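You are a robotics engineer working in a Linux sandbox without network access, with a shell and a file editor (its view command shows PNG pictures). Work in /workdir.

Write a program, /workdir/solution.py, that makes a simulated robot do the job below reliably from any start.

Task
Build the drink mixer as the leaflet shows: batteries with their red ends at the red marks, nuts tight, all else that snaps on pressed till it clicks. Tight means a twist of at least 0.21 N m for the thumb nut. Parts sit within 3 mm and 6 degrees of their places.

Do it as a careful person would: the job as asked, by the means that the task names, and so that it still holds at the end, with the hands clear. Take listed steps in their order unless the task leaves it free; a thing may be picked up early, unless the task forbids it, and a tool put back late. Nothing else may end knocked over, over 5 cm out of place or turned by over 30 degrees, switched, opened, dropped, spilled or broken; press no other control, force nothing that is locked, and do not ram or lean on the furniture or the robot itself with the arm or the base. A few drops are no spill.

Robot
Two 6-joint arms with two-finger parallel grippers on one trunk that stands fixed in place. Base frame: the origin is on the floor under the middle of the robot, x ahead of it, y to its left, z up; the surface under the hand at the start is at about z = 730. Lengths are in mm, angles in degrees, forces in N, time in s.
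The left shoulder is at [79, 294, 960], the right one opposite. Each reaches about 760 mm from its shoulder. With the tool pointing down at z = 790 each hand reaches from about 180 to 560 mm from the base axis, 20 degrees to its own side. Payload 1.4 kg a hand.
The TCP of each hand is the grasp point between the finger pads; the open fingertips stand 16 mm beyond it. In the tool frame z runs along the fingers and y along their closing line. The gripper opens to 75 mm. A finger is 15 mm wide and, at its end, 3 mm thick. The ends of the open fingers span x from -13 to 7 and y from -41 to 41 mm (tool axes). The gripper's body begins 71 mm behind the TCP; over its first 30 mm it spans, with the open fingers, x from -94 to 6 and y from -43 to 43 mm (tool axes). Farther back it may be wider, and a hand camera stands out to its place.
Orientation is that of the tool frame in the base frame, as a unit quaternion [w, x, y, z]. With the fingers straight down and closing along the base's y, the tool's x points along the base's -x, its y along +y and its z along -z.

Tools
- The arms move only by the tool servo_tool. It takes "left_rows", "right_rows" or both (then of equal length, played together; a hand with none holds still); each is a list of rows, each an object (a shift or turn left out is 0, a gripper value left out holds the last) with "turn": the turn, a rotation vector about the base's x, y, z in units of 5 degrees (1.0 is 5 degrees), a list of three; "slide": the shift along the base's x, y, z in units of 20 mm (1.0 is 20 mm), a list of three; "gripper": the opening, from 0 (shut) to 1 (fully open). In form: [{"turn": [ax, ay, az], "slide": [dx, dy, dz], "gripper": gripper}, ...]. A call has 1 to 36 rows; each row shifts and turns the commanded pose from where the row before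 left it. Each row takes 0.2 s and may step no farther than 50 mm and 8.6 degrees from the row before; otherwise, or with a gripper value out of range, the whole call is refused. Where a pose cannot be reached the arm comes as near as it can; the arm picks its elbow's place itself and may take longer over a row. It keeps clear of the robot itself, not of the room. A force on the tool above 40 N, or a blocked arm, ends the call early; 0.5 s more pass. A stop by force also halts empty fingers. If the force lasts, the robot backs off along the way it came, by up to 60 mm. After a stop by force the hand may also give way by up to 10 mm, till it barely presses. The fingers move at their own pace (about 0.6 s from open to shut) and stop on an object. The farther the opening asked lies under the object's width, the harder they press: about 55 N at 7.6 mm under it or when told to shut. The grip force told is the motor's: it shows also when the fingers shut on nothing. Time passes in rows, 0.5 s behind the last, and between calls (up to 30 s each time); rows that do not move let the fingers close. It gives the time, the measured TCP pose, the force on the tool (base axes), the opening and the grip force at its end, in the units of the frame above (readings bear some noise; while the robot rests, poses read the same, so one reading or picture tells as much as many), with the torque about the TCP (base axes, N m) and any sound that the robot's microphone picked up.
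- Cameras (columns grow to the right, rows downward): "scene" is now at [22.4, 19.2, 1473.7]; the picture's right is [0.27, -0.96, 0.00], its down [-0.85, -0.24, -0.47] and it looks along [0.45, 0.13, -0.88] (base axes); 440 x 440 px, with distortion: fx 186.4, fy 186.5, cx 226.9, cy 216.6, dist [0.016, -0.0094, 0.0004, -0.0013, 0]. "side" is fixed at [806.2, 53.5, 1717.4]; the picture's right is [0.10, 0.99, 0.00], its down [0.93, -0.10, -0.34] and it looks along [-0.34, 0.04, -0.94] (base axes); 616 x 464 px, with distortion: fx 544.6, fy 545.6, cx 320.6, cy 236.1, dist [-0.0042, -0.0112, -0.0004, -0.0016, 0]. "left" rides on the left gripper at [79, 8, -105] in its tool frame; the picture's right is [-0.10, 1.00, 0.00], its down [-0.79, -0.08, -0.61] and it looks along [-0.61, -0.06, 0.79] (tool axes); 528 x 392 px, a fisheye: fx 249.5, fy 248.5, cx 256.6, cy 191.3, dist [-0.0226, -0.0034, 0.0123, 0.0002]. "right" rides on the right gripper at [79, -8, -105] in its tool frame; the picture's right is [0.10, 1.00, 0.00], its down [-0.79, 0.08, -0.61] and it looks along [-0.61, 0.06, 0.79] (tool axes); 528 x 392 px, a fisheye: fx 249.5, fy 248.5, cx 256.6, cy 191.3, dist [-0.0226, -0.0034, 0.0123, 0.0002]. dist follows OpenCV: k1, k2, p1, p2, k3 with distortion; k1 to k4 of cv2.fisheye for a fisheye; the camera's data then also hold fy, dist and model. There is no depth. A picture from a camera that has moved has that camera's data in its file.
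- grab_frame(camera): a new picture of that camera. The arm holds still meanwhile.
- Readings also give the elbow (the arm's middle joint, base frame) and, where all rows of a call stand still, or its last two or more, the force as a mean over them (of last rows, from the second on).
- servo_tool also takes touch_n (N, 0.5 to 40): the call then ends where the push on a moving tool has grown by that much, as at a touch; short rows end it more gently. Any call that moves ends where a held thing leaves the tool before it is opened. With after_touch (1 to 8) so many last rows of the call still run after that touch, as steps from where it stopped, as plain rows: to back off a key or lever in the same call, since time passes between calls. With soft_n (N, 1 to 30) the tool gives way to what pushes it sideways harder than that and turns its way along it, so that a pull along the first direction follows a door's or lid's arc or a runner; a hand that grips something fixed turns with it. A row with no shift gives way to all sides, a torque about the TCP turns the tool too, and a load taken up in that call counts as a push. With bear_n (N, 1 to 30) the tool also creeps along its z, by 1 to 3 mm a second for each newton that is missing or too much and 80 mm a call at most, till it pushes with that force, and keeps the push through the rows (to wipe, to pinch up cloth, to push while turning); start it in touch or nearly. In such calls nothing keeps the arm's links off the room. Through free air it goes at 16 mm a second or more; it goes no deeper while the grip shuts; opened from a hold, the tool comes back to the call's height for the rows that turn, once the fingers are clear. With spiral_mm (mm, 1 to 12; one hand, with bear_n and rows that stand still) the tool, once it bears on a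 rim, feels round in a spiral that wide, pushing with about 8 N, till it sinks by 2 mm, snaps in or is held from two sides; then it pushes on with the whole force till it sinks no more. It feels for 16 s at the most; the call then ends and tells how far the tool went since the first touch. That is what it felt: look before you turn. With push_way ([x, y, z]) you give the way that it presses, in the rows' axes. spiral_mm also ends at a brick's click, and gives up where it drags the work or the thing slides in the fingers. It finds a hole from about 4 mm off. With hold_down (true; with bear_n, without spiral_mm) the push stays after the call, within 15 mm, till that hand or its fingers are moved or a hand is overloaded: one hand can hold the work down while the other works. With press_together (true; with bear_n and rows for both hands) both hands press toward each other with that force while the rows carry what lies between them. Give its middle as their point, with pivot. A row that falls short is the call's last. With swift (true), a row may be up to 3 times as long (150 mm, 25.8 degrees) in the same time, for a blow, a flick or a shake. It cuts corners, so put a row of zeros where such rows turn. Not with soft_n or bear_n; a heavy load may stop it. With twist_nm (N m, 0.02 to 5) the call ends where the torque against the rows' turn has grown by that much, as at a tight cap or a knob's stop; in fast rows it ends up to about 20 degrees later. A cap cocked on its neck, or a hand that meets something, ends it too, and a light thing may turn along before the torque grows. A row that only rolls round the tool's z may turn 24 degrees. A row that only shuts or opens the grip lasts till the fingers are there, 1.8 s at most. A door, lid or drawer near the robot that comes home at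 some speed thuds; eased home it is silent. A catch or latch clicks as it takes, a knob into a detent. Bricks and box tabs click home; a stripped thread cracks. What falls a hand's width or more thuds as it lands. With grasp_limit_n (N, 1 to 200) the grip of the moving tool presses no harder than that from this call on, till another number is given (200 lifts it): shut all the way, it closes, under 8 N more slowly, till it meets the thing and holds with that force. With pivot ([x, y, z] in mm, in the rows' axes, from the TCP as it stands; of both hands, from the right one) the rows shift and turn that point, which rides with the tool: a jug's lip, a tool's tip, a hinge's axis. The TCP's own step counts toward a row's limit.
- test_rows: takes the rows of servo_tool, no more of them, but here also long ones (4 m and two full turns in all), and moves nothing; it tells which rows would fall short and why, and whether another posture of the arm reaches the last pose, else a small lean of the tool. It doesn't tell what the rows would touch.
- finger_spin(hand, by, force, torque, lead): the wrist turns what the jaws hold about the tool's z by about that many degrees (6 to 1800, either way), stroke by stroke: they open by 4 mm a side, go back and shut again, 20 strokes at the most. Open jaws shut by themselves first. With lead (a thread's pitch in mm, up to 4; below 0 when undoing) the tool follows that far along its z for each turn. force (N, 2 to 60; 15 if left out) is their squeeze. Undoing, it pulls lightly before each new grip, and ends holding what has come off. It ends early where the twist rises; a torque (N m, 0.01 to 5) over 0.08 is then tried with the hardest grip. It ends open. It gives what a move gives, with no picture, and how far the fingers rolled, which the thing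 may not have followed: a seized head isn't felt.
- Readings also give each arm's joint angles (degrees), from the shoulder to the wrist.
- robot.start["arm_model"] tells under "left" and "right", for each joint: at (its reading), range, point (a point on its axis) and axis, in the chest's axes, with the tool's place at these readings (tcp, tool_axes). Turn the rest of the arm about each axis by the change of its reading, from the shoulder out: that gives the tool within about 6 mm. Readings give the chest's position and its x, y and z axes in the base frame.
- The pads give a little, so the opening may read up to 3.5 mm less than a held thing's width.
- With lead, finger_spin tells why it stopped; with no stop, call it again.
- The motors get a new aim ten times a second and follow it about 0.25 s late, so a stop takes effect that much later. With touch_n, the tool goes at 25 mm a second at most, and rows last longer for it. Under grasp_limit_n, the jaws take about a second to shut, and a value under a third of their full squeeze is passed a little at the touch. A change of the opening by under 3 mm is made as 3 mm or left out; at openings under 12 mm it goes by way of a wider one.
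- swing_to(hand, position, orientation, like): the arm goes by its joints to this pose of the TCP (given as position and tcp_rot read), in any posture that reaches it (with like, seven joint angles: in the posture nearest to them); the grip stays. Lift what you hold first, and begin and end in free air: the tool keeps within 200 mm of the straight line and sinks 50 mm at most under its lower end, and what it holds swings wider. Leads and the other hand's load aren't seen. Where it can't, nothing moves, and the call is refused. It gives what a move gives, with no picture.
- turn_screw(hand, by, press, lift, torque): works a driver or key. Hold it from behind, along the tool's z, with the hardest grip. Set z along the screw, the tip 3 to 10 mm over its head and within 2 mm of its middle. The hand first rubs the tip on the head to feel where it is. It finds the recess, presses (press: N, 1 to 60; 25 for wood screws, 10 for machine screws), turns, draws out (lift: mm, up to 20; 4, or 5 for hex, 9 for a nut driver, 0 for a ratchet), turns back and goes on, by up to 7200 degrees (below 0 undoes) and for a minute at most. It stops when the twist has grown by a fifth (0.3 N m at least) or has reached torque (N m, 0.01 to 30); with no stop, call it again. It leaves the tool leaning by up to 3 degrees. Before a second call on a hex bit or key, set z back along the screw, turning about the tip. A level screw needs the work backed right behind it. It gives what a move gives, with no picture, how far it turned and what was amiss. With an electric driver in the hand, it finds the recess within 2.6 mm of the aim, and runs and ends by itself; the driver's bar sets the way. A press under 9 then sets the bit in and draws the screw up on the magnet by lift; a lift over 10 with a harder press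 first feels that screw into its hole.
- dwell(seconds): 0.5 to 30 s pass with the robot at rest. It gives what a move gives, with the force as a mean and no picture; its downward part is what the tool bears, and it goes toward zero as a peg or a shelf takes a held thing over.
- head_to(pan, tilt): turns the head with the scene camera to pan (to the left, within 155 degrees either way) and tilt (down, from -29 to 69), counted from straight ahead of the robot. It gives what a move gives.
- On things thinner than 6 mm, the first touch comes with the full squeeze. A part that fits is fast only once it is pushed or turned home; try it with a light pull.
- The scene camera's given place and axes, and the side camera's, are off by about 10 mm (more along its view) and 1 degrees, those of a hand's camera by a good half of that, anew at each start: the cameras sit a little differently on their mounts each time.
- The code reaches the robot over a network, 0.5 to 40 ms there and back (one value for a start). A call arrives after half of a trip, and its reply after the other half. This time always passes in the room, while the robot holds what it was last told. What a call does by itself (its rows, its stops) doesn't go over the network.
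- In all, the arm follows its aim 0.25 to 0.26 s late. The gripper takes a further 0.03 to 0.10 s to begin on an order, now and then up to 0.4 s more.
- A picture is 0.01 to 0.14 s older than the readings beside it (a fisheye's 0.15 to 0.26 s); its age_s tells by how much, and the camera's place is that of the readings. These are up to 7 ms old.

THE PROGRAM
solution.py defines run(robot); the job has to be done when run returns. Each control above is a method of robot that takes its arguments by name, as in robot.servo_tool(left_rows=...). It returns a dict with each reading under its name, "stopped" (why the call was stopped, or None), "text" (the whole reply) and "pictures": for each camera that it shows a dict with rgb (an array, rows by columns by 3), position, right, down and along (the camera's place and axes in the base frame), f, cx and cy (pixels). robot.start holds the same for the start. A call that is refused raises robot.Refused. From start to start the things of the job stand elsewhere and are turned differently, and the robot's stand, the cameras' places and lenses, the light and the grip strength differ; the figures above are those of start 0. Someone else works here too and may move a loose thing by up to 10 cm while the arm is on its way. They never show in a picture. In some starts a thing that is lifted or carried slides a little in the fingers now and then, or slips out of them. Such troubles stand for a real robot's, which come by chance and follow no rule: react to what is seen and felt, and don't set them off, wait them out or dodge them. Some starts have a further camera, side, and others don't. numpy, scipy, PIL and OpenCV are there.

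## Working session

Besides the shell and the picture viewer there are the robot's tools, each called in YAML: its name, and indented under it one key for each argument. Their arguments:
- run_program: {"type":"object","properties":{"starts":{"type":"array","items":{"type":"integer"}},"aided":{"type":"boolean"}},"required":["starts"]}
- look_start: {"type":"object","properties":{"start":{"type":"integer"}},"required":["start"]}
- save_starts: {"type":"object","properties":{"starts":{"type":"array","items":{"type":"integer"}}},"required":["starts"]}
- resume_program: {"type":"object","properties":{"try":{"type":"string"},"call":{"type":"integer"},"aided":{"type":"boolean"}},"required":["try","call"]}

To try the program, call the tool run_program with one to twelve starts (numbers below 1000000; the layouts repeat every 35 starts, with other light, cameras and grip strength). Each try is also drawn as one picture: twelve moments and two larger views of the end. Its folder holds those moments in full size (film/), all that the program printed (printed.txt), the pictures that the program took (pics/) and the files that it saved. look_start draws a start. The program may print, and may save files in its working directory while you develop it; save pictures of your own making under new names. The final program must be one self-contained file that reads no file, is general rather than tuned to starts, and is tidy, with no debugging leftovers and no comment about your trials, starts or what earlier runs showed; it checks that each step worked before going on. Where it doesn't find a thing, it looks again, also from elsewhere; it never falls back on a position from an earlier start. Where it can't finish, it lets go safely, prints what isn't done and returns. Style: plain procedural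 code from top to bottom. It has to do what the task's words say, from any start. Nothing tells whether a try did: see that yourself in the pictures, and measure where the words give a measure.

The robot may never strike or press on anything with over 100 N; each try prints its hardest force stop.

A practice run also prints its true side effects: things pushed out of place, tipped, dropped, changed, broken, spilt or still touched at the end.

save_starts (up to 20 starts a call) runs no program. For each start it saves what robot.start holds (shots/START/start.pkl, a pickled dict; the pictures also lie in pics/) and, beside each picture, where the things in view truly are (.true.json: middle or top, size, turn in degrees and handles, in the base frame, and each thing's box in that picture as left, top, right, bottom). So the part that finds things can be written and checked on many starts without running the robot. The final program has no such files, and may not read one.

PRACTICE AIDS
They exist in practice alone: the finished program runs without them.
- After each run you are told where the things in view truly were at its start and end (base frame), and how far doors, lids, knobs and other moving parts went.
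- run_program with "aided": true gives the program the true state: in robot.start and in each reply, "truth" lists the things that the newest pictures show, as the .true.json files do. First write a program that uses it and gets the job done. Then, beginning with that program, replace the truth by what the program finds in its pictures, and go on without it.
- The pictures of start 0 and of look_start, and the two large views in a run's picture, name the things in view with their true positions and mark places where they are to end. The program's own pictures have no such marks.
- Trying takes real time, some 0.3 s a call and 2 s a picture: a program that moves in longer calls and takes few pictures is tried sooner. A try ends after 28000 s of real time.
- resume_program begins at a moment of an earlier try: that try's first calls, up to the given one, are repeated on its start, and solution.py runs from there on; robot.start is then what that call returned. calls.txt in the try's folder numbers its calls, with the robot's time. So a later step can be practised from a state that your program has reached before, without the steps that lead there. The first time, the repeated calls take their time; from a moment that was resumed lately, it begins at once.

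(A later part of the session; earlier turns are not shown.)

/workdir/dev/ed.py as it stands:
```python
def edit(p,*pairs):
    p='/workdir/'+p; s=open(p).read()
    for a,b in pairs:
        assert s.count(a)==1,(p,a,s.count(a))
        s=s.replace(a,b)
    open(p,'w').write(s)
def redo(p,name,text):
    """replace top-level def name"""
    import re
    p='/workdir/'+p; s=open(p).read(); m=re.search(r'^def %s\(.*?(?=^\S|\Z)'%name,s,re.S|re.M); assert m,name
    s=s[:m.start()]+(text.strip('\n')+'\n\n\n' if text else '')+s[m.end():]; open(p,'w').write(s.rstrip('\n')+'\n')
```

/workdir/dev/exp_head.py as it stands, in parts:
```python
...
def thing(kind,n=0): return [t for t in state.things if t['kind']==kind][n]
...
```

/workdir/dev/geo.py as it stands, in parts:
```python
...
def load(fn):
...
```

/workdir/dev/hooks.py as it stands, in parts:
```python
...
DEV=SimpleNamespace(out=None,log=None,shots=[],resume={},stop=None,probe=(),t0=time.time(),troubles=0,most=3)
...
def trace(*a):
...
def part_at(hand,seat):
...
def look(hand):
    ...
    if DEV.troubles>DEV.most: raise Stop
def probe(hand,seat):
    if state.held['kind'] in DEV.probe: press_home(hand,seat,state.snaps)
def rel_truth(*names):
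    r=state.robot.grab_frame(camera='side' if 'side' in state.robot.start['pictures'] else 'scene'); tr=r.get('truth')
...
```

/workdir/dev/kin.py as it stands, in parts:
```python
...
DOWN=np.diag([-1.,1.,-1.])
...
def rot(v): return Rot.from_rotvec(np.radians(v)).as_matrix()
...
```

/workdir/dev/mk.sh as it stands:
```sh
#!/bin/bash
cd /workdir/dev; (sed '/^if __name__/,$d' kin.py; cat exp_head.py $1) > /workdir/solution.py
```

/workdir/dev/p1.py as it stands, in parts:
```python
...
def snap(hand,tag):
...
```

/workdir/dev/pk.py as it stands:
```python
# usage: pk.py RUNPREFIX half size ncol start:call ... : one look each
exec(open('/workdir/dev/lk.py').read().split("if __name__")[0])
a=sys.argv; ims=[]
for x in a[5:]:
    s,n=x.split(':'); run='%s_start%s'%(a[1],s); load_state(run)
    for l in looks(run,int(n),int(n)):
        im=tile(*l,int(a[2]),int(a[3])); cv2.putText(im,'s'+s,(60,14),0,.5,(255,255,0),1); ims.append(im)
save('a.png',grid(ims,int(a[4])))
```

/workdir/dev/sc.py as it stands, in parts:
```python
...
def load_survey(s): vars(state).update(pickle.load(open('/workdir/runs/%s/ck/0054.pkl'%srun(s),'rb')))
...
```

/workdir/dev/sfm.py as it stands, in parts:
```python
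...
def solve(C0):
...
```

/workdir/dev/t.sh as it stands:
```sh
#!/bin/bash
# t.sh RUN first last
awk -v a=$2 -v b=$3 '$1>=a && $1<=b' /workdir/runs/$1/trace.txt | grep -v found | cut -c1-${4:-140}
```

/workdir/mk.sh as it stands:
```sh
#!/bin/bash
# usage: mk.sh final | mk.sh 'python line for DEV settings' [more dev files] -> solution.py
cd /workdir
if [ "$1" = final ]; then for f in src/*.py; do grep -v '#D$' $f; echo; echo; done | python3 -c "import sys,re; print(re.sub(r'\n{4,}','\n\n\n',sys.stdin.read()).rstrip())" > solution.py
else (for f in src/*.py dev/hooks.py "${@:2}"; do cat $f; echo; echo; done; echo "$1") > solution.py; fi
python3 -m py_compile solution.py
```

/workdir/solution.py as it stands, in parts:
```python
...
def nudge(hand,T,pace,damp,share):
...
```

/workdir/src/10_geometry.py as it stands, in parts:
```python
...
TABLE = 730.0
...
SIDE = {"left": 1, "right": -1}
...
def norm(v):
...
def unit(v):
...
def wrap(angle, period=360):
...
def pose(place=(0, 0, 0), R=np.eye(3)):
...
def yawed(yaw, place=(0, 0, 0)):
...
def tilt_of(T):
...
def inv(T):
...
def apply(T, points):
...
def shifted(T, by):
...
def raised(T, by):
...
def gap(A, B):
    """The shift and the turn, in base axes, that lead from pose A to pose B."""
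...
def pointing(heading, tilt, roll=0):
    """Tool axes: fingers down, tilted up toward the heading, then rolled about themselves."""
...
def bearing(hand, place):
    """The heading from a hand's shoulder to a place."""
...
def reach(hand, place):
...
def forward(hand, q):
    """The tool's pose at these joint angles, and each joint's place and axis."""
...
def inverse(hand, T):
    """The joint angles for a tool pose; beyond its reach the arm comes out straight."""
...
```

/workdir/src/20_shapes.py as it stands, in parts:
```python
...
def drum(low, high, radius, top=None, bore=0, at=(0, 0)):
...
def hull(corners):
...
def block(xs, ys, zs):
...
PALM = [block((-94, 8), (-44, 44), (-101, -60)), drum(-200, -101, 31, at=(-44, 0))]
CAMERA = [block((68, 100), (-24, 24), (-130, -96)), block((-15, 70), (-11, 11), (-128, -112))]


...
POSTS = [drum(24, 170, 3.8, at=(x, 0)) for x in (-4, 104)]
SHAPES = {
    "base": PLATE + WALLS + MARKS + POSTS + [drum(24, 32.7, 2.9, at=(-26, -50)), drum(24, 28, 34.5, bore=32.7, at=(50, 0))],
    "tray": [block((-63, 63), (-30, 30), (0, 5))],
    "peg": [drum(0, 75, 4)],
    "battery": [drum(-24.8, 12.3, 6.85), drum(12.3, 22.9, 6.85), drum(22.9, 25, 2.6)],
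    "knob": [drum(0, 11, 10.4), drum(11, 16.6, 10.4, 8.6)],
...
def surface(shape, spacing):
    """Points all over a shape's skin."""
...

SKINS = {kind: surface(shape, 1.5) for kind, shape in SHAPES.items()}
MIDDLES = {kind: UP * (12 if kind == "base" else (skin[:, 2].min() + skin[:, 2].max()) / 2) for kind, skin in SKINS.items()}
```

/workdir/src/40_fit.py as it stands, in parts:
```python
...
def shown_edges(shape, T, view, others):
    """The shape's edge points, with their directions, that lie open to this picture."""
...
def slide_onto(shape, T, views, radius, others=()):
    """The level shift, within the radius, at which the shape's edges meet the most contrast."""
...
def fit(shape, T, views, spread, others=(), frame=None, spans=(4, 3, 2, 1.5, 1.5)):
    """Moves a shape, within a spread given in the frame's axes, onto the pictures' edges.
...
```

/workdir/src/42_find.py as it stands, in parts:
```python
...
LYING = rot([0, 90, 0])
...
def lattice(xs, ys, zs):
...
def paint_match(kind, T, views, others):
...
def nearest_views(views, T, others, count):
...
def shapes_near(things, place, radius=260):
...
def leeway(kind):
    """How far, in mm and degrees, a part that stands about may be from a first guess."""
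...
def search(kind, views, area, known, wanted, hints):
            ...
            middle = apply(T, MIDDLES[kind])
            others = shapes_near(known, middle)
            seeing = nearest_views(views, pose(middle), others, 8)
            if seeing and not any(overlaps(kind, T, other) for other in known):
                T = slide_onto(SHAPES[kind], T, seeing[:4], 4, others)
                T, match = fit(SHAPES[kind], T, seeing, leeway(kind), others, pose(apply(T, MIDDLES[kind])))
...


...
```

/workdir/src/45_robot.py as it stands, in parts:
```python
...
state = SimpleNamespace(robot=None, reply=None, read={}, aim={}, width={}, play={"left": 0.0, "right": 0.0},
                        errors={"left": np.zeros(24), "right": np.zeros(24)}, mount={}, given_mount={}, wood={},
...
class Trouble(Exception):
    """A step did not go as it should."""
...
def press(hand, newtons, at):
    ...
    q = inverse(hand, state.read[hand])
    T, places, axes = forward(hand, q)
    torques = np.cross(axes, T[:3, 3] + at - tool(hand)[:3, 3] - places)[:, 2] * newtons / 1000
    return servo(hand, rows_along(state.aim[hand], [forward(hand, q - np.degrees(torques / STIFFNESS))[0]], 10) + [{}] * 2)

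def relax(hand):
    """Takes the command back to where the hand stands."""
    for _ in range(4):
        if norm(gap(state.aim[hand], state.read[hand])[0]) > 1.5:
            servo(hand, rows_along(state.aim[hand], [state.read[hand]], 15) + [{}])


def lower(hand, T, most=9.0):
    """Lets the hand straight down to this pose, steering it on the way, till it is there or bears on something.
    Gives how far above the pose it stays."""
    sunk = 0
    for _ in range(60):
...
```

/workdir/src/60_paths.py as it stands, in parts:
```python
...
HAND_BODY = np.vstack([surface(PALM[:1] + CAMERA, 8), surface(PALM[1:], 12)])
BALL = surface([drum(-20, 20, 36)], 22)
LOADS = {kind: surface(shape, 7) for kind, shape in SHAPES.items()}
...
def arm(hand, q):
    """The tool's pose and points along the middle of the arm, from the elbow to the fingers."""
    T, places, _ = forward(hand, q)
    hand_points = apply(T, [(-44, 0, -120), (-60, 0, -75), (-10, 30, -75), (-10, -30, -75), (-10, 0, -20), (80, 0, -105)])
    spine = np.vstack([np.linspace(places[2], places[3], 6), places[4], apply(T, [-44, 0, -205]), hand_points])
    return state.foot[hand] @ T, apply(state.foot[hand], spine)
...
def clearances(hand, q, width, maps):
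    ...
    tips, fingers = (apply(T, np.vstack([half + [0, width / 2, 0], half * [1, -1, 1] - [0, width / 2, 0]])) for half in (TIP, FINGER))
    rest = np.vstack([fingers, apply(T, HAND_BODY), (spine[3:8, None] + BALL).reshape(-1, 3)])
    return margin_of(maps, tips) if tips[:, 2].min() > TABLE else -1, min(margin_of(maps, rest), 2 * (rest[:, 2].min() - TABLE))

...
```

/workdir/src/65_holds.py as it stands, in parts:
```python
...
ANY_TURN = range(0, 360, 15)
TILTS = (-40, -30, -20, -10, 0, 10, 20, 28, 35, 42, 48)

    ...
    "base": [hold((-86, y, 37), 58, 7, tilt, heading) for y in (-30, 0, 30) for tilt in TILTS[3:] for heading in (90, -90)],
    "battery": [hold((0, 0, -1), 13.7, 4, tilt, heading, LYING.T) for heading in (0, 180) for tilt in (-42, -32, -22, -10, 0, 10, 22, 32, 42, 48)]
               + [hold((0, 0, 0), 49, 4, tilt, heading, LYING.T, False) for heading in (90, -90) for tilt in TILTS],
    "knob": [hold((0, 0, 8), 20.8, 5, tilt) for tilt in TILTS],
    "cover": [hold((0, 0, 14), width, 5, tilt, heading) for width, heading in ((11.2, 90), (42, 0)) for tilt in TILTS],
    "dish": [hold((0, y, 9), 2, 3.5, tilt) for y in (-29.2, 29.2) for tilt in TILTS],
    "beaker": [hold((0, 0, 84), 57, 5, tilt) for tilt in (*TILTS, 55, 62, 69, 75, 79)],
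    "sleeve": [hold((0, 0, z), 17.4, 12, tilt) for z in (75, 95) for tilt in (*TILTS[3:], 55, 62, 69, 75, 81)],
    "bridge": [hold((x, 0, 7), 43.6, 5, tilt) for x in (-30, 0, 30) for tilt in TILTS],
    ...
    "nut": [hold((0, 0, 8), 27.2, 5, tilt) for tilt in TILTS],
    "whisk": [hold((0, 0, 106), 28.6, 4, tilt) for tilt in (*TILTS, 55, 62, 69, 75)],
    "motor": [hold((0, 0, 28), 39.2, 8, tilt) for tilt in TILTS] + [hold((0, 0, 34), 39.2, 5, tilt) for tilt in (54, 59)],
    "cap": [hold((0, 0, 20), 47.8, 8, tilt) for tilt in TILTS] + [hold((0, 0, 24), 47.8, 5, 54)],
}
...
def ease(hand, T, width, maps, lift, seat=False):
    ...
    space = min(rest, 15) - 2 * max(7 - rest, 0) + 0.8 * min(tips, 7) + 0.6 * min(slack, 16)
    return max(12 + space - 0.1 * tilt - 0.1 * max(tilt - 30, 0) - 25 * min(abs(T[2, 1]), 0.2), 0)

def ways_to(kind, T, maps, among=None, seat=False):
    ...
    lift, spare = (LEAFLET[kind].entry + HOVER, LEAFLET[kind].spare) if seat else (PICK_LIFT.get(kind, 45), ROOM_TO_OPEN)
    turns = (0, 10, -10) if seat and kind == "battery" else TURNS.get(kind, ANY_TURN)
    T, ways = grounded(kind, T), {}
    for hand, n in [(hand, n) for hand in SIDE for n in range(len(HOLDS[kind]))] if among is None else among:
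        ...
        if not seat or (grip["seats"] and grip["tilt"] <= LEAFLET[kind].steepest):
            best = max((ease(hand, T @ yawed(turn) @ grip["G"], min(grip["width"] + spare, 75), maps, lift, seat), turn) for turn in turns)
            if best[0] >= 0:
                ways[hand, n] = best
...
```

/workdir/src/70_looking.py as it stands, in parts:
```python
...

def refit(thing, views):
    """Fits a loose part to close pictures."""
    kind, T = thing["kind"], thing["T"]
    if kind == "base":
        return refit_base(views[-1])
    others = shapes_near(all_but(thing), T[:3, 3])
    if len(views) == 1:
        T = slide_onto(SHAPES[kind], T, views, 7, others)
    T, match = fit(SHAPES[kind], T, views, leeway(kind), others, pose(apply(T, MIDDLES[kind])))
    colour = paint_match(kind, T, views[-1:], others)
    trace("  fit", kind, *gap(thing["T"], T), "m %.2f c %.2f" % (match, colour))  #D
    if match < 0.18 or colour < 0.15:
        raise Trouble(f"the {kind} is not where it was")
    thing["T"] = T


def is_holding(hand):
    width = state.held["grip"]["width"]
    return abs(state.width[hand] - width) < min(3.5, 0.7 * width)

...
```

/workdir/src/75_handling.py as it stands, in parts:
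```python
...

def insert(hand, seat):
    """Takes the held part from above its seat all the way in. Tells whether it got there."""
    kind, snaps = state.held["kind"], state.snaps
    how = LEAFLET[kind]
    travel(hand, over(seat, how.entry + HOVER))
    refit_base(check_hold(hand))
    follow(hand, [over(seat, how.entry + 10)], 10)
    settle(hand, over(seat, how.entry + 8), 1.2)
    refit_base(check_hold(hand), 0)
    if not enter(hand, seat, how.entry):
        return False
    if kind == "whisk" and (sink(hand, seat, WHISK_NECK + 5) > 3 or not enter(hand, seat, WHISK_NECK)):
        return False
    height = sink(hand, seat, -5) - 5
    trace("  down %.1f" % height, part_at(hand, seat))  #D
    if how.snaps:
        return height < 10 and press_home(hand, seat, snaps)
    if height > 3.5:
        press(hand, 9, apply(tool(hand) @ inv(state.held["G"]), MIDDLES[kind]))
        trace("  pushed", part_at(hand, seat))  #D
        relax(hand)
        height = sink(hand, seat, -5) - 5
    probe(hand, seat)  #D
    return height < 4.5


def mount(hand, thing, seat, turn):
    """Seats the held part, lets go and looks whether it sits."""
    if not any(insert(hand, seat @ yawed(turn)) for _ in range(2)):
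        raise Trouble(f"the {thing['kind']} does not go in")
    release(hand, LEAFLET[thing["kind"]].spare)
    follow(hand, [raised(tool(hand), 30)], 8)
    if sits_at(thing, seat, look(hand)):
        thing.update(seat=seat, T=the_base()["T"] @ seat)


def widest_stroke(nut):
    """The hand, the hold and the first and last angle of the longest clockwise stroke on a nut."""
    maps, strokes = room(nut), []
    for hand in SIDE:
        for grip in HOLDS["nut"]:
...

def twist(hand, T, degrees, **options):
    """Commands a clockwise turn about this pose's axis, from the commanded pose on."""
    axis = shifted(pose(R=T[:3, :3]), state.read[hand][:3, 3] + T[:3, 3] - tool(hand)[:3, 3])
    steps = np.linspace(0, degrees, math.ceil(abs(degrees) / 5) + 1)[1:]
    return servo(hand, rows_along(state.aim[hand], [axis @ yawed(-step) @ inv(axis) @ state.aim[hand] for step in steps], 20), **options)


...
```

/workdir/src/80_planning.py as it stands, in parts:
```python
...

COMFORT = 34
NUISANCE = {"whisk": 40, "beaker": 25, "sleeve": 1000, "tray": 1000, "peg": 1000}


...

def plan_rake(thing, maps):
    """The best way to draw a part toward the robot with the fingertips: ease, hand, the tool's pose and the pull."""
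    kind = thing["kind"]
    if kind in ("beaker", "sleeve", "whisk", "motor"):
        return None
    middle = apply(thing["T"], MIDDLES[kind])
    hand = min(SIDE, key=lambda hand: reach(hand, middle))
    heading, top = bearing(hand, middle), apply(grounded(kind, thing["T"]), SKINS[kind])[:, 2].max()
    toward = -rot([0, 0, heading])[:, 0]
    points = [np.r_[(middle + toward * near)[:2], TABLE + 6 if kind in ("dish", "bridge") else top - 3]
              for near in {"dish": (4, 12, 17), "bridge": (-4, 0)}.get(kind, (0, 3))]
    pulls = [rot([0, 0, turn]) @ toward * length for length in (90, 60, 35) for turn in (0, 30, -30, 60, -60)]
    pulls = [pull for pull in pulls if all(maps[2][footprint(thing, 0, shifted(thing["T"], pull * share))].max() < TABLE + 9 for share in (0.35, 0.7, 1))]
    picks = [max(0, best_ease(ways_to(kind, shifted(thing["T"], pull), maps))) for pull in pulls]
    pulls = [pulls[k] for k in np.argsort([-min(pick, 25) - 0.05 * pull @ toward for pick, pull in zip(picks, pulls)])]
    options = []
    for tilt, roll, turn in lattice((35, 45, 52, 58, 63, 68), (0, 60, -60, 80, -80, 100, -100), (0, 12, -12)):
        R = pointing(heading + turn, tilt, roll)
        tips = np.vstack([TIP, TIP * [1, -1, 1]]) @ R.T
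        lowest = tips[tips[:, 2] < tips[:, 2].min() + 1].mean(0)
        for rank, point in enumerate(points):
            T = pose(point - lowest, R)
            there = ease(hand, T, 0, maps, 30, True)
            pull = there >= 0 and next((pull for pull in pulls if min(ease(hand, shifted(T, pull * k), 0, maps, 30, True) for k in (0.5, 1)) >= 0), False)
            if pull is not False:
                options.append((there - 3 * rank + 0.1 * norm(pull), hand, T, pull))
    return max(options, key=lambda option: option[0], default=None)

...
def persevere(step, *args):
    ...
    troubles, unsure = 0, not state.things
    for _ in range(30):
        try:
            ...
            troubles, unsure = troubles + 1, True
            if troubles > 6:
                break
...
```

View /workdir/v/a.png

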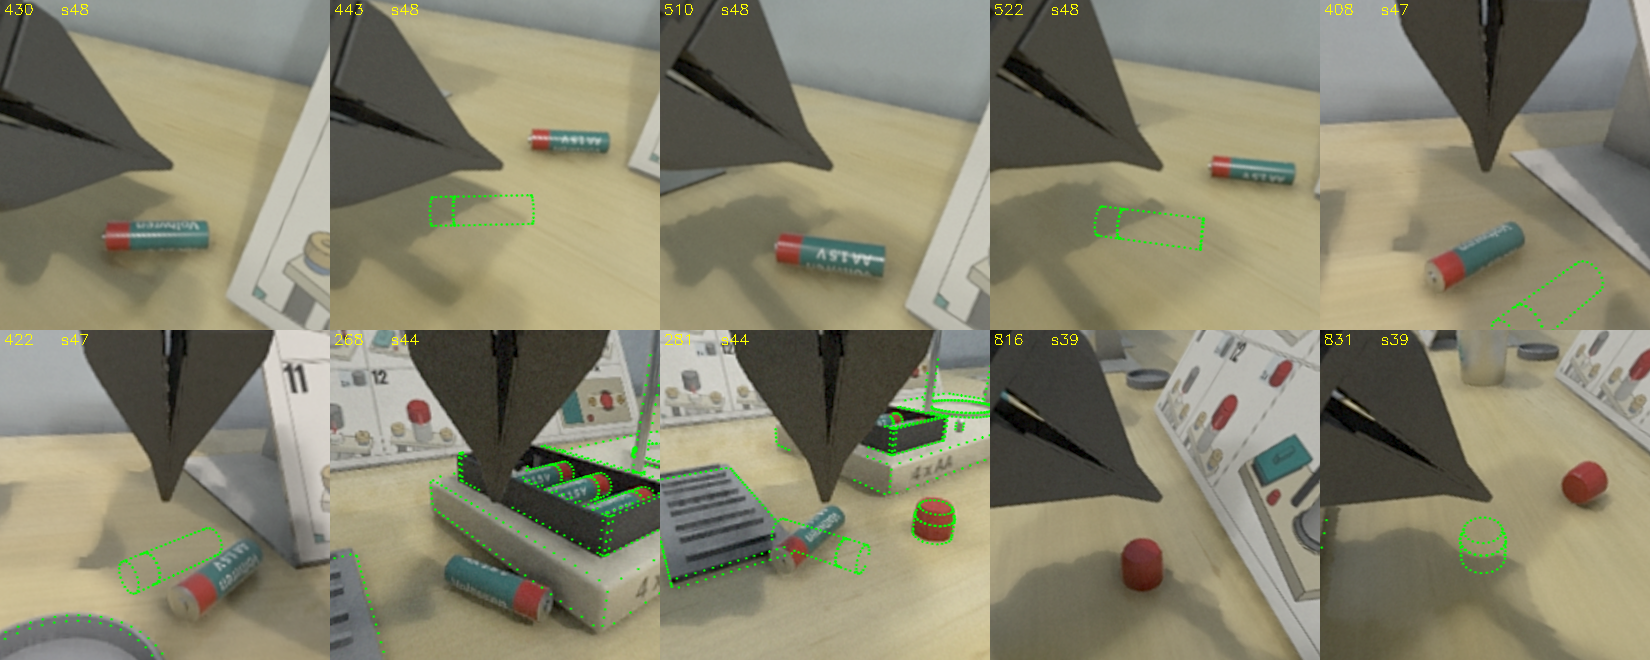

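```bash
cd /workdir && cat > /tmp/far.py <<'E'
exec(open('/workdir/dev/sc.py').read().split("if __name__=='__main__':\n    for s")[0])
for s in range(35):
    load_survey(s); state.things,state.clutter,state.bare=pickle.load(open('/tmp/stock%d.pkl'%s,'rb')); out=[]
    for t in loose():
        m=apply(t['T'],MIDDLES[t['kind']]); h=min(SIDE,key=lambda h:reach(h,m)); r=reach(h,m)
        if r>655:
            w=ways_to(t['kind'],t['T'],room(*movable())); a=''
            if t['kind'] in('battery','bridge','cover'): ax=t['T'][:3,{'battery':2,'bridge':0,'cover':1}[t['kind']]]; a=' ang%d'%abs(wrap(np.degrees(np.arctan2(ax[1],ax[0]))-bearing(h,m),180))
            out.append('%s r%d%s e%d'%(t['kind'],r,a,best_ease(w)))
    if out: print(s,'; '.join(out))
E
python3 /tmp/far.py; cat dev/dry4.py
```

```text
0 bridge r710 ang68 e-50
4 cap r706 e-50; dish r707 e-50; knob r690 e-50
5 dish r691 e19
8 battery r665 ang35 e-50
13 motor r658 e35; battery r718 ang46 e-50; ring r711 e-50
15 dish r684 e32
16 motor r668 e35; dish r743 e-50; knob r655 e30
17 beaker r743 e30
20 dish r670 e28; battery r656 ang54 e-50
22 dish r673 e35
27 sleeve r697 e22; sleeve r743 e13; cap r732 e-50; motor r693 e28
29 whisk r700 e32
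exec(open('/workdir/dev/sc.py').read().split("if __name__=='__main__':\n    for s")[0])
def checkpoint_now(): pass
L=[]
def trace(*a): L.append(a); VERB and print(*a)
VERB=os.environ.get('V')
def put(h,T): state.read[h]=as_read(h,T)
def go(h,goal):
    held=state.held if h==state.hand else None
    load=held and apply(inv(held['G']),LOADS[held['kind']])
    if route(h,goal,room(held),state.width[h],load) is None: trace('NOWAY',held and held['kind'])
    put(h,goal)
def use(h):
    o=OTHER[h]
    if norm(gap(tool(o),mirrored(o,*PARK))[0])>30: go(o,mirrored(o,*PARK))
    state.hand=h
def pick(h,t,n,turn):
    use(h); g=HOLDS[t['kind']][n]; t['T']=t['T']@yawed(turn); state.width[h]=min(75,g['width']+14)
    go(h,raised(t['T']@g['G'],PICK_LIFT.get(t['kind'],45))); t.update(G=g['G'],grip=g); state.held=t; state.width[h]=g['width']
    if t['kind']=='sleeve' and abs(t['T'][2,3]-TABLE-8)<4: state.things.append({'kind':'peg','T':pose([*t['T'][:2,3],TABLE])})
def set_down(h,T): go(h,raised(T@state.held['G'],35)); state.held['T']=T; state.held=None
def rake(h,t,T,pull): use(h); state.width[h]=0; go(h,raised(T,30)); t['T']=shifted(t['T'],pull); put(h,raised(shifted(T,pull),30))
def drag_base(h,n):
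    b=the_base(); pick(h,b,n,0); state.held=None; b['T']=b['goal']; put(h,raised(b['T']@b['G'],45))
def mount(h,t,seat,turn):
    go(h,over(seat@yawed(turn),LEAFLET[t['kind']].entry+HOVER)); t.update(seat=seat,T=the_base()['T']@seat); state.held=None
def tighten(nut):
    h,g,a,b=widest_stroke(nut); use(h); state.width[h]=37; go(h,raised(nut['T']@yawed(a)@g['G'],20)); nut['tight']=True
    if a-b<120: trace('STROKE',a-b)
def dry(s):
    load_survey(s); L.clear(); t0=time.time()
    if os.path.exists('/tmp/stock%d.pkl'%s): state.things,state.clutter,state.bare=pickle.load(open('/tmp/stock%d.pkl'%s,'rb'))
    for st in [(place_base,)]+[(fit_nuts,) if k=='nut' else (fit_next,k) for k in LEAFLET]:
        try:
            for i in range(16):
                if st[0](*st[1:]): break
            else: L.append(('LOOP',st[1:]))
        except Trouble as e: L.append(('TROUBLE',str(e)))
    o=[]
    for a in L:
        if a[0]=='BASE': o.append('B%d>%s'%(a[1][0],a[-1] and '%d,%d,%d'%(*a[-1][0],a[-1][1])))
        elif a[0]=='MOVE': o.append('m:'+a[1][:4]+(a[-1][-3:] if int(a[-1][-2:])<20 else ''))
        elif a[0]=='RAKE': o.append('R:'+a[1][:4])
        elif a[0]=='JOB': int(a[-1][-2:])<27 and o.append('j:'+a[1][:4]+a[-1][-3:])
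        else: o.append(str(a))
    print(s,'%ds'%(time.time()-t0),*o,flush=True)
if __name__=='__main__':
    for s in map(int,sys.argv[1:]): dry(s)
```

```bash
cd /workdir && cat > dev/e10.py <<'E'
def build():
    work_with('left'); jaws('left',0)
    for tilt,roll in ((30,0),(58,0),(66,0),(74,0),(66,35),(66,-35)):
        T=pose([560,170,TABLE+85],pointing(-15,tilt,roll)); travel('left',T); settle('left',T,2); out=[]
        for k in range(22):
            servo('left',[row([0,0,-4]),{}]); X=tool('left'); down=X[2,:3]*-1
            out.append((X[2,3]-TABLE,apply(X,[84,0,-113])[2]-TABLE,apply(X,np.vstack([TIP,TIP*[1,-1,1]]))[:,2].min()-TABLE,tilt_of(X@pose(R=DOWN))))
            if gap(state.read['left'],state.aim['left'])[0][2]<-16: break
        out=np.array(out); trace(tilt,roll,'cam',out[-7:,1],'tip',out[-7:,2],'tilt',out[-1,3].round(1))
        relax('left'); follow('left',[T],10)
E
./mk.sh "DEV.most=0; DEV.resume='/workdir/runs/029_start39/ck/0968.pkl'" dev/e10.py
```

```text
(no output)
```

resume_program:
  try: "029_start39"
  call: 968

```text
start 39: the program ran to its end; ended at 1540 s after 152 calls; force stops 0; side effects: none; picture: runs/034_start39/film.png
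truly, at the start (base frame, mm): mixer base middle [590.0, 28.0, 815.0], turned -90.0 degrees; drip dish middle [780.0, 316.0, 736.0], turned 46.0 degrees; steel beaker middle [675.0, 221.0, 775.0], turned -98.0 degrees; motor bridge middle [531.0, -163.0, 736.0], turned 10.0 degrees; post sleeve middle [525.0, -297.0, 795.0], turned -90.0 degrees; buffer ring middle [420.0, -28.0, 734.0], turned -178.0 degrees; post sleeve middle [575.0, -297.0, 795.0], turned -90.0 degrees; buffer ring middle [415.0, -279.0, 734.0], turned 11.0 degrees; whisk middle [347.0, -207.0, 786.0], turned 167.0 degrees; mixer battery middle [381.0, 133.0, 737.0], turned -47.0 degrees; mixer battery middle [382.0, 259.0, 737.0], turned 164.0 degrees; mixer battery middle [468.0, -44.0, 737.0], turned 83.0 degrees; mixer battery middle [476.0, 169.0, 739.0], turned -117.0 degrees; thumb nut middle [306.0, -90.0, 737.0], turned 177.0 degrees; thumb nut middle [631.0, -208.0, 737.0], turned 4.0 degrees; battery cover middle [567.0, 317.0, 740.0], turned 10.0 degrees
truly, at the end (base frame, mm): mixer base middle [461.0, -49.0, 815.0], turned -88.0 degrees; drip dish middle [780.0, 316.0, 736.0], turned 46.0 degrees; steel beaker middle [675.0, 221.0, 775.0], turned -98.0 degrees; motor bridge middle [270.0, -215.0, 736.0], turned 89.0 degrees; post sleeve middle [525.0, -297.0, 795.0], turned -90.0 degrees; buffer ring middle [311.0, 65.0, 734.0], turned -88.0 degrees; post sleeve middle [575.0, -297.0, 795.0], turned -90.0 degrees; buffer ring middle [415.0, -279.0, 734.0], turned 11.0 degrees; whisk middle [347.0, -207.0, 786.0], turned 167.0 degrees; mixer battery middle [473.0, 37.0, 761.0], turned -89.0 degrees; mixer battery middle [500.0, 38.0, 761.0], turned -89.0 degrees; mixer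 battery middle [417.0, 35.0, 761.0], turned -89.0 degrees; mixer battery middle [445.0, 36.0, 761.0], turned -89.0 degrees; thumb nut middle [306.0, -90.0, 737.0], turned 177.0 degrees; thumb nut middle [631.0, -208.0, 737.0], turned 4.0 degrees; battery cover middle [567.0, 317.0, 740.0], turned 10.0 degrees
```

```bash
cd /workdir && cut -c1-170 runs/034_start39/trace.txt | tail -12
```

```text
994 30 0 cam [76.7 73.  72.1 71.8 71.4 71.  70.6] tip [ 4.7  1.   0.1 -0.2 -0.6 -1.  -1.4] tilt 30.6
1022 58 0 cam [18.3 13.6 10.9 10.5  9.8  9.2  8.4] tip [16.2 11.4  8.7  8.3  7.6  6.8  5.1] tilt 57.9
1046 66 0 cam [21.7 17.6 14.2 12.7 12.2 11.8 11.3] tip [40.2 35.9 32.7 31.2 30.7 30.3 29.5] tilt 66.1
1063 74 0 cam [15.2 14.2 13.6 13.3 12.7 12.2 11.6] tip [52.6 51.9 51.3 50.9 50.3 49.8 49.2] tilt 73.7
1091 66 35 cam [19.3 18.5 18.  17.8 17.2 17.4 17.5] tip [22.9 22.7 22.2 22.1 21.3 21.2 20.2] tilt 66.4
1117 66 -35 cam [20.2 17.  12.4  9.5  8.9  8.3  7.7] tip [24.1 21.5 16.6 13.7 13.2 13.4 13.2] tilt 66.9
1120 END 51s cpu 1s
```

```bash
cd /workdir
python3 - <<'E'
exec(open('dev/ed.py').read())
edit('src/20_shapes.py',
("""CAMERA = [block((68, 100), (-24, 24), (-130, -96)), block((-15, 70), (-11, 11), (-128, -112))]
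""","""CAMERA = [hull(apply(pose([84, 0, -113], rot([0, -38, 0])), block((-13, 13), (-21, 21), (-14, 14))["corners"])),
          block((-15, 80), (-14, 14), (-125, -111))]
WRIST_MOTOR = [drum(30, 89, 33)]
"""),
("""    "tray": [block((-63, 63), (-30, 30), (0, 5))],
""","""    "tray": [block((-64, 64), (-29.5, 29.5), (0, 4))] + [block((x - 1.5, x + 1.5), (-22, 22), (4, 7.5)) for x in (-57, -39, -25, -7, 7, 25, 39, 57)],
"""))
edit('src/60_paths.py',
("""BALL = surface""","""MOTOR = surface(WRIST_MOTOR, 9)
SIGHT = np.linspace([79, 0, -105], [12, 0, -8], 40)
BALL = surface"""),
("""    rest = np.vstack([fingers, apply(T, HAND_BODY), (spine[3:8, None] + BALL).reshape(-1, 3)])
""","""    outward, up = unit(spine[8] - spine[6]), unit(spine[5] - spine[6])
    motor = apply(pose(spine[6], np.c_[up, np.cross(outward, up), outward]), MOTOR)
    rest = np.vstack([fingers, apply(T, HAND_BODY), motor, (spine[3:8, None] + BALL).reshape(-1, 3)])
"""),
("""    T, places, _ = forward(hand, q)
    hand_points""","""    T, places, axes = forward(hand, q)
    hand_points"""),
("""apply(T, [-44, 0, -205]), hand_points])""","""apply(T, [-44, 0, -205]), places[4] + 60 * SIDE[hand] * axes[4], hand_points])"""))
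redo('src/45_robot.py','settle','''def nudge(hand, T, share):
    """Moves the joints gently a share of the way to this pose; a nearly straight elbow, which would swing far, is spared."""
    q = inverse(hand, state.read[hand])
    start, places, axes = forward(hand, q)
    slopes = np.r_[np.radians(np.cross(axes, start[:3, 3] - places)).T, 3 * axes.T]
    shift, turn = gap(start, as_read(hand, T))
    change = share * np.linalg.solve(slopes.T @ slopes + 0.3 * np.eye(6), slopes.T @ np.r_[shift, 3 * turn])
    path = [forward(hand, on_the_way)[0] for on_the_way in np.linspace(q, q + change, math.ceil(np.abs(change).max() / 1.3) + 1)[1:]]
    return servo(hand, rows_along(start, path, 10) + [{}])


def settle(hand, T, within=0.8):
    """Nudges the hand, which trails its command, until it stands at this pose."""
    state.aim[hand] = state.read[hand]
    for tried in range(11):
        shift, turn = gap(tool(hand), T)
        if max(norm(shift), norm(turn)) < within * (1 + max(tried - 3, 0) / 4) or not nudge(hand, T, 1 if norm(shift) > 3 else 0.8):
            break
        if norm(gap(state.read[hand], state.aim[hand])[0]) > 25:
            relax(hand)
            break
    state.aim[hand] = state.read[hand]
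    if norm(gap(tool(hand), T)[0]) > 5 + within:
        trace("  held back", *gap(tool(hand), T), state.reply[hand + "_wrist_force"])  #D
        raise Trouble("the hand is held back")
''')
redo('src/45_robot.py','relax','''def relax(hand):
    """Takes the command back to where the hand stands, for as long as that eases it and does not just move it."""
    before = np.inf
    for _ in range(4):
        lead = norm(gap(state.aim[hand], state.read[hand])[0])
        if not 1.5 < lead < 0.7 * before:
            break
        servo(hand, rows_along(state.aim[hand], [state.read[hand]], 15) + [{}])
        before = lead
    state.aim[hand] = state.read[hand]
''')
edit('src/42_find.py',
("""            others = shapes_near(known, middle)
            seeing = nearest_views(views, pose(middle), others, 8)
""","""            others = shapes_near(known, middle)
            seeing = nearest_views(views, pose(middle), others, 8)
            others += [(SHAPES[part["kind"]], T @ part["seat"]) for part in mounted() if kind == "base"]
"""))
redo('src/70_looking.py','refit','''def refit(thing, views):
    """Fits a loose part to close pictures, unless something hides most of it; the first picture also has to show that it is there."""
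    kind, T = thing["kind"], thing["T"]
    if kind == "base":
        return refit_base(views[-1])
    others, view = shapes_near(all_but(thing), T[:3, 3]), views[-1]
    if len(shown_edges(SHAPES[kind], T, view, others)[0]) < 0.55 * len(shown_edges(SHAPES[kind], T, view, [])[0]):
        return
    if len(views) == 1:
        T = slide_onto(SHAPES[kind], T, views, 7, others)
    T, match = fit(SHAPES[kind], T, views, leeway(kind), others, pose(apply(T, MIDDLES[kind])))
    trace("  fit", kind, *gap(thing["T"], T), "m %.2f c %.2f" % (match, paint_match(kind, T, [view], others)))  #D
    if match < 0.14 or (len(views) == 1 and match < 0.3 and paint_match(kind, T, views, others) < 0.15):
        raise Trouble(f"the {kind} is not where it was")
    thing["T"] = T
''')
edit('src/70_looking.py',("""    return abs(state.width[hand] - width) < min(3.5, 0.7 * width)""","""    return max(width - 3.5, 0.6) < state.width[hand] < width + 3.5"""))
edit('src/65_holds.py',
("""    "battery": [hold((0, 0, -1), 13.7, 4, tilt, heading, LYING.T) for heading in (0, 180) for tilt in (-42, -32, -22, -10, 0, 10, 22, 32, 42, 48)]
               + [hold((0, 0, 0), 49, 4, tilt, heading, LYING.T, False) for heading in (90, -90) for tilt in TILTS],
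    "knob": [hold((0, 0, 8), 20.8, 5, tilt) for tilt in TILTS],""",
"""    "battery": [hold((0, 0, -0.3), 13.7, 4, tilt, heading, LYING.T) for heading in (0, 180) for tilt in (-42, -32, -22, -10, 0, 10, 22, 32, 42, 48, 52)]
               + [hold((0, 0, 0), 49, 4, tilt, heading, LYING.T, False) for heading in (90, -90) for tilt in TILTS],
    "knob": [hold((0, 0, 8), 20.8, 5, tilt) for tilt in TILTS] + [hold((0, 0, 10), 20.8, 3.5, 55)],"""),
("TILTS = (-40, -30, -20, -10, 0, 10, 20, 28, 35, 42, 48)","TILTS = (-40, -30, -20, -10, 0, 10, 20, 28, 35, 42, 48, 52)"),
("for y in (-29.2, 29.2) for tilt in TILTS]","for y in (-29.2, 29.2) for tilt in (*TILTS[3:], 54)]"),
("for tilt in (*TILTS, 55, 62, 69, 75, 79)]","for tilt in (*TILTS, 57, 63, 69, 75, 80)]"),
("(*TILTS[3:], 55, 62, 69, 75, 81)","(*TILTS[3:], 57, 63, 69, 75, 81)"),
("(*TILTS, 55, 62, 69, 75)]","(*TILTS, 57, 63, 69, 75)]"),
("for tilt in (54, 59)],","for tilt in (57, 62)],"),
("[hold((0, 0, 24), 47.8, 5, 54)]","[hold((0, 0, 24), 47.8, 5, 57), hold((-3, 0, 26), 47.8, 3.5, 61)]"),
("""    turns = (0, 10, -10) if seat and kind == "battery" else TURNS.get(kind, ANY_TURN)
""",""),
("""            best = max((ease(hand, T @ yawed(turn) @ grip["G"], min(grip["width"] + spare, 75), maps, lift, seat), turn) for turn in turns)
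""","""            widths = [min(grip["width"] + spare, 75)] + [grip["width"]] * (kind == "battery" and not seat)
            best = max((min(ease(hand, T @ yawed(turn) @ grip["G"], width, maps, lift, seat) for width in widths), turn)
                       for turn in TURNS.get(kind, ANY_TURN))
"""),
("""    return max(12 + space""","""    space -= 7 * (not seat and margin_of(maps, apply(T, SIGHT)) < 0)
    return max(12 + space"""))
redo('src/75_handling.py','twist','''def twist(hand, T, degrees, **options):
    """Commands a further clockwise turn about this pose's axis."""
    steps = np.linspace(0, degrees, math.ceil(degrees / 5) + 1)[1:]
    path = [as_read(hand, T @ yawed(-step) @ inv(T) @ tool(hand)) for step in steps]
    return servo(hand, rows_along(state.read[hand], path, 20), **options)
''')
redo('src/75_handling.py','press_home','''def press_home(hand, at, snaps):
    """Presses down through this point, harder and harder, till a snap is heard."""
    point = apply(inv(tool(hand)), at)
    for newtons in (9, 13, 17, 21, 25, 29):
        if state.snaps > snaps or not press(hand, newtons, apply(tool(hand), point)):
            break
        trace("  press", newtons, tool(hand)[:3, 3], state.reply[hand + "_wrist_force"])  #D
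    relax(hand)
    return state.snaps > snaps


def fingertips_at(point, R):
    """The tool's pose, with these axes, at which the shut fingers' lowest part is at this point."""
    tips = np.vstack([TIP, TIP * [1, -1, 1]]) @ R.T
    return pose(point - tips[tips[:, 2] < tips[:, 2].min() + 1].mean(0), R)


def push_home(hand, thing, snaps):
    """Presses a part that lies in its seat home with the shut fingertips."""
    top = np.r_[apply(thing["T"], MIDDLES[thing["kind"]])[:2], apply(thing["T"], SKINS[thing["kind"]])[:, 2].max()]
    T = fingertips_at(top, tool(hand)[:3, :3])
    jaws(hand, 0)
    settle(hand, raised(T, 7), 1.0)
    lower(hand, raised(T, -4))
    press_home(hand, top, snaps)
    follow(hand, [raised(T, 25)], 8)
''')
redo('src/75_handling.py','insert','''def insert(hand, seat):
    """Takes the held part from above its seat all the way in. Tells whether it got there; it may still have to snap."""
    kind, snaps = state.held["kind"], state.snaps
    how = LEAFLET[kind]
    travel(hand, over(seat, how.entry + HOVER))
    refit_base(check_hold(hand))
    follow(hand, [over(seat, how.entry + 10)], 10)
    settle(hand, over(seat, how.entry + 8), 1.2)
    refit_base(check_hold(hand), 0)
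    if not enter(hand, seat, how.entry):
        return False
    if kind == "whisk" and (sink(hand, seat, WHISK_NECK + 5) > 3 or not enter(hand, seat, WHISK_NECK)):
        return False
    height = sink(hand, seat, -5) - 5
    trace("  down %.1f" % height, part_at(hand, seat))  #D
    middle = apply(tool(hand) @ inv(state.held["G"]), MIDDLES[kind])
    if how.snaps:
        return height < 11 and (press_home(hand, middle, snaps) or height < 6)
    if height > 3.5:
        press(hand, 9, middle)
        trace("  pushed", part_at(hand, seat))  #D
        relax(hand)
        height = sink(hand, seat, -5) - 5
    return height < 4.5
''')
redo('src/75_handling.py','mount','''def mount(hand, thing, seat, turn):
    """Seats the held part, lets go and looks whether it sits."""
    how, snaps = LEAFLET[thing["kind"]], state.snaps
    if not any(insert(hand, seat @ yawed(turn)) for _ in range(2)):
        raise Trouble(f"the {thing['kind']} does not go in")
    release(hand, how.spare)
    follow(hand, [raised(tool(hand), 30)], 8)
    sits = sits_at(thing, seat, look(hand))
    if how.snaps and state.snaps == snaps:
        push_home(hand, thing, snaps)
        sits = sits_at(thing, seat, look(hand)) and state.snaps > snaps
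    if sits:
        thing.update(seat=seat, T=the_base()["T"] @ seat)
''')
redo('src/80_planning.py','plan_rake','''def plan_rake(thing, maps):
    """The best way to draw a part toward the robot with the fingertips: ease, hand, the tool's pose and the pull.
    Round parts are pressed behind their middle, lest they tip, and a battery is drawn lengthwise, lest it roll."""
    kind = thing["kind"]
    if kind not in RAKE_POINTS:
        return None
    middle = apply(thing["T"], MIDDLES[kind])
    hand = min(SIDE, key=lambda hand: reach(hand, middle))
    heading, top = bearing(hand, middle), apply(grounded(kind, thing["T"]), SKINS[kind])[:, 2].max()
    toward = -rot([0, 0, heading])[:, 0]
    points = [np.r_[(middle + toward * near)[:2], TABLE + 6 if kind in ("dish", "bridge") else top - 3] for near in RAKE_POINTS[kind]]
    ways = [unit(thing["T"][:3, 2] * [s, s, 0]) for s in (1, -1)] if kind == "battery" else [rot([0, 0, turn]) @ toward for turn in (0, 30, -30, 60, -60)]
    pulls = [way * length for length in (90, 60, 35) for way in ways]
    pulls = [pull for pull in pulls if all(maps[2][footprint(thing, 0, shifted(thing["T"], pull * share))].max() < TABLE + 9 for share in (0.35, 0.7, 1))]
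    picks = [max(0, best_ease(ways_to(kind, shifted(thing["T"], pull), maps))) for pull in pulls]
    gains = [min(pick, 30) + 0.1 * pull @ toward for pick, pull in zip(picks, pulls)]
    pulls = [pulls[k] for k in np.argsort(gains)[::-1] if gains[k] > 1]
    options = []
    for tilt, roll, turn in lattice((15, 35, 45, 52, 58, 63, 68), (0, 60, -60, 90, -90), (0, 12, -12)):
        for rank, point in enumerate(points):
            T = fingertips_at(point, pointing(heading + turn, tilt, roll))
            there = ease(hand, T, 0, maps, 30, True)
            pull = there >= 0 and next((pull for pull in pulls if min(ease(hand, shifted(T, pull * k), 0, maps, 30, True) for k in (0.5, 1)) >= 0), False)
            if pull is not False:
                options.append((there - 3 * rank + 0.1 * norm(pull) + 8 * (abs(roll) == 90 and kind != "bridge"), hand, T, pull))
    return max(options, key=lambda option: option[0], default=None)
''')
edit('src/80_planning.py',("""COMFORT = 34
""","""COMFORT = 34
RAKE_POINTS = {"dish": (4, 12, 17), "bridge": (-4, 0), "battery": (0, 6), "cover": (0, 3), "ring": (-6, 0), "nut": (-5, 0), "knob": (-5,), "cap": (-9,)}
"""),("troubles > 6","troubles > 9"),("for _ in range(30):","for _ in range(40):"))
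edit('dev/hooks.py',("""def probe(hand,seat):
    if state.held['kind'] in DEV.probe: press_home(hand,seat,state.snaps)
""",""))
E
grep -n "spine" src/*.py | head -20; ./mk.sh final; (dev/all.sh stock $(seq 0 34) > v/o1.txt 2>&1; cat v/o1.txt | sort -n | tr '\n' ';')
```

```text
src/60_paths.py:96:    spine = np.vstack([np.linspace(places[2], places[3], 6), places[4], apply(T, [-44, 0, -205]), places[4] + 60 * SIDE[hand] * axes[4], hand_points])
src/60_paths.py:97:    return state.foot[hand] @ T, apply(state.foot[hand], spine)
src/60_paths.py:108:    T, spine = arm(hand, q)
src/60_paths.py:110:    outward, up = unit(spine[8] - spine[6]), unit(spine[5] - spine[6])
src/60_paths.py:111:    motor = apply(pose(spine[6], np.c_[up, np.cross(outward, up), outward]), MOTOR)
src/60_paths.py:112:    rest = np.vstack([fingers, apply(T, HAND_BODY), motor, (spine[3:8, None] + BALL).reshape(-1, 3)])
src/60_paths.py:117:    """How far the arm, and the points of its load, keep from the room and from the other arm's spine."""
src/60_paths.py:118:    T, spine = arm(hand, q)
src/60_paths.py:120:    return min(*clearances(hand, q, width, maps), margin_of(maps, ends), ends[:, 2].min() - TABLE, norm(spine[:, None] - other).min() - 95)
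src/60_paths.py:123:def spine_of(hand):
src/60_paths.py:134:    start, other = tool(hand), spine_of(OTHER[hand])
Still running in the background as job /tmp/bash_jobs.1000/f18776de73f5 (pid 8489).
```

```bash
cd /workdir && sort -n v/o1.txt | tr '\n' ';' | cut -c1-1500; cat dev/all.sh; cat dev/lib.py | head -20; (nohup dev/all.sh dry4 $(seq 0 34) > v/o2.txt 2>&1 &)
```

```text
0 e3 [('tray', 0.37), ('cap', 0.4), ('motor', 0.37)];1 e2 [('tray', 0.39)];2 e3 [('tray', 0.32)];3 e3 ;4 e2 [('tray', 0.31)];5 e2 ;6 e4 ;7 e1 ;8 e2 ;9 e2 ;10 e3 ;11 e7 ;12 e4 ;13 e3 [('tray', 0.39)];14 e4 [('tray', 0.4)];15 e2 [('tray', 0.35)];16 e5 ;17 e2 ;18 e2 ;19 e2 MISS [('battery', [501.0, 340.0]), ('battery', [534.0, 313.0])] [] [('tray', 0.37), ('sleeve', 0.33)];20 e2 ;21 e1 [('nut', 0.4)];22 e3 MISS [('battery', [533.0, 268.0])] [] ;23 e4 [('sleeve', 0.36), ('cap', 0.35), ('battery', 0.31), ('nut', 0.37)];24 e3 [('tray', 0.35)];25 e3 ;26 e3 ;27 e2 [('tray', 0.33)];28 e2 ;29 e1 [('tray', 0.34)];30 e3 [('tray', 0.34)];31 e2 ;32 e2 [('tray', 0.35)];33 e3 ;34 e2 [('tray', 0.33)];
#!/bin/bash
# all.sh script starts... : runs a dev script over starts on both cores
s=$1; shift; printf '%s\n' "$@" | xargs -P2 -n1 python3 /workdir/dev/$s.py 2>&1 | sort -n
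import os; os.environ['OMP_NUM_THREADS']='1'; os.environ['OPENBLAS_NUM_THREADS']='1'
import glob, pickle, time, json, sys
for _f in sorted(glob.glob('/workdir/src/*.py')): exec(compile(open(_f).read(),_f,'exec'))
np.set_printoptions(precision=2,suppress=True,linewidth=170)
def save(fn,rgb): cv2.imwrite('/workdir/v/'+fn,np.ascontiguousarray(np.clip(rgb,0,255).astype(np.uint8)[:,:,::-1]))
def grid(ims,n):
    ims=list(ims)
    while len(ims)%n: ims.append(np.zeros_like(ims[0]))
    return np.vstack([np.hstack(ims[i:i+n]) for i in range(0,len(ims),n)])
def q2R(q): return Rotation.from_quat([q[1],q[2],q[3],q[0]]).as_matrix()
def cam_pose(c):
    U,_,V=np.linalg.svd(np.array([c['right'],c['down'],c['along']]).T); return pose(c['position'],U@V)
def raw_views(fn):
    L=pickle.load(open(fn,'rb')); out=[]; last=None
    for n,k,r in L:
        if 'left_position' in r: last=r
        if n=='grab_frame' and k['camera'] in SIDE:
            h=k['camera']; c=r['pictures'][h]
            out.append(dict(hand=h,rgb=c['rgb'],focal=np.array([c['f'],c['fy']]),centre=np.array([c['cx'],c['cy']]),dist=c['dist'],T=cam_pose(c),tcp=pose(last[h+'_position'],q2R(last[h+'_tcp_rot'])),width=last[h+'_gripper_width'],last=last))
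    for h in SIDE:
```

```bash
cd /workdir && pkill -f all.sh; pkill xargs; pkill -f dry4; python3 - <<'E'
exec(open('dev/ed.py').read())
edit('src/20_shapes.py',
("""    "tray": [block((-64, 64), (-29.5, 29.5), (0, 4))] + [block((x - 1.5, x + 1.5), (-22, 22), (4, 7.5)) for x in (-57, -39, -25, -7, 7, 25, 39, 57)],
""","""    "tray": [block((-63, 63), (-30, 30), (0, 4.5))],
"""),
("""SHAPES = {
""","""TRAY_RIBS = [block((x - 1.5, x + 1.5), (-21, 21), (4, 8)) for x in (-57, -39, -25, -7, 7, 25, 39, 57)]
SHAPES = {
"""),
("SKINS = {kind: surface(shape, 1.5) for","""SKINS = {kind: surface(shape + TRAY_RIBS * (kind == "tray"), 1.5) for"""))
E
dev/all.sh stock 0 1 2 4 8 10 12 19 20 22 27 29 | tr '\n' ';'; (nohup dev/all.sh dry4 $(seq 0 34) > v/o2.txt 2>&1 &) ; ./mk.sh "DEV.most=7"
```

```text
0 e3 [('cap', 0.4), ('motor', 0.37)];1 e2 ;2 e3 ;4 e2 ;8 e2 ;10 e3 ;12 e4 ;19 e2 [('sleeve', 0.33)];20 e2 ;22 e3 ;27 e2 ;29 e1 ;
```

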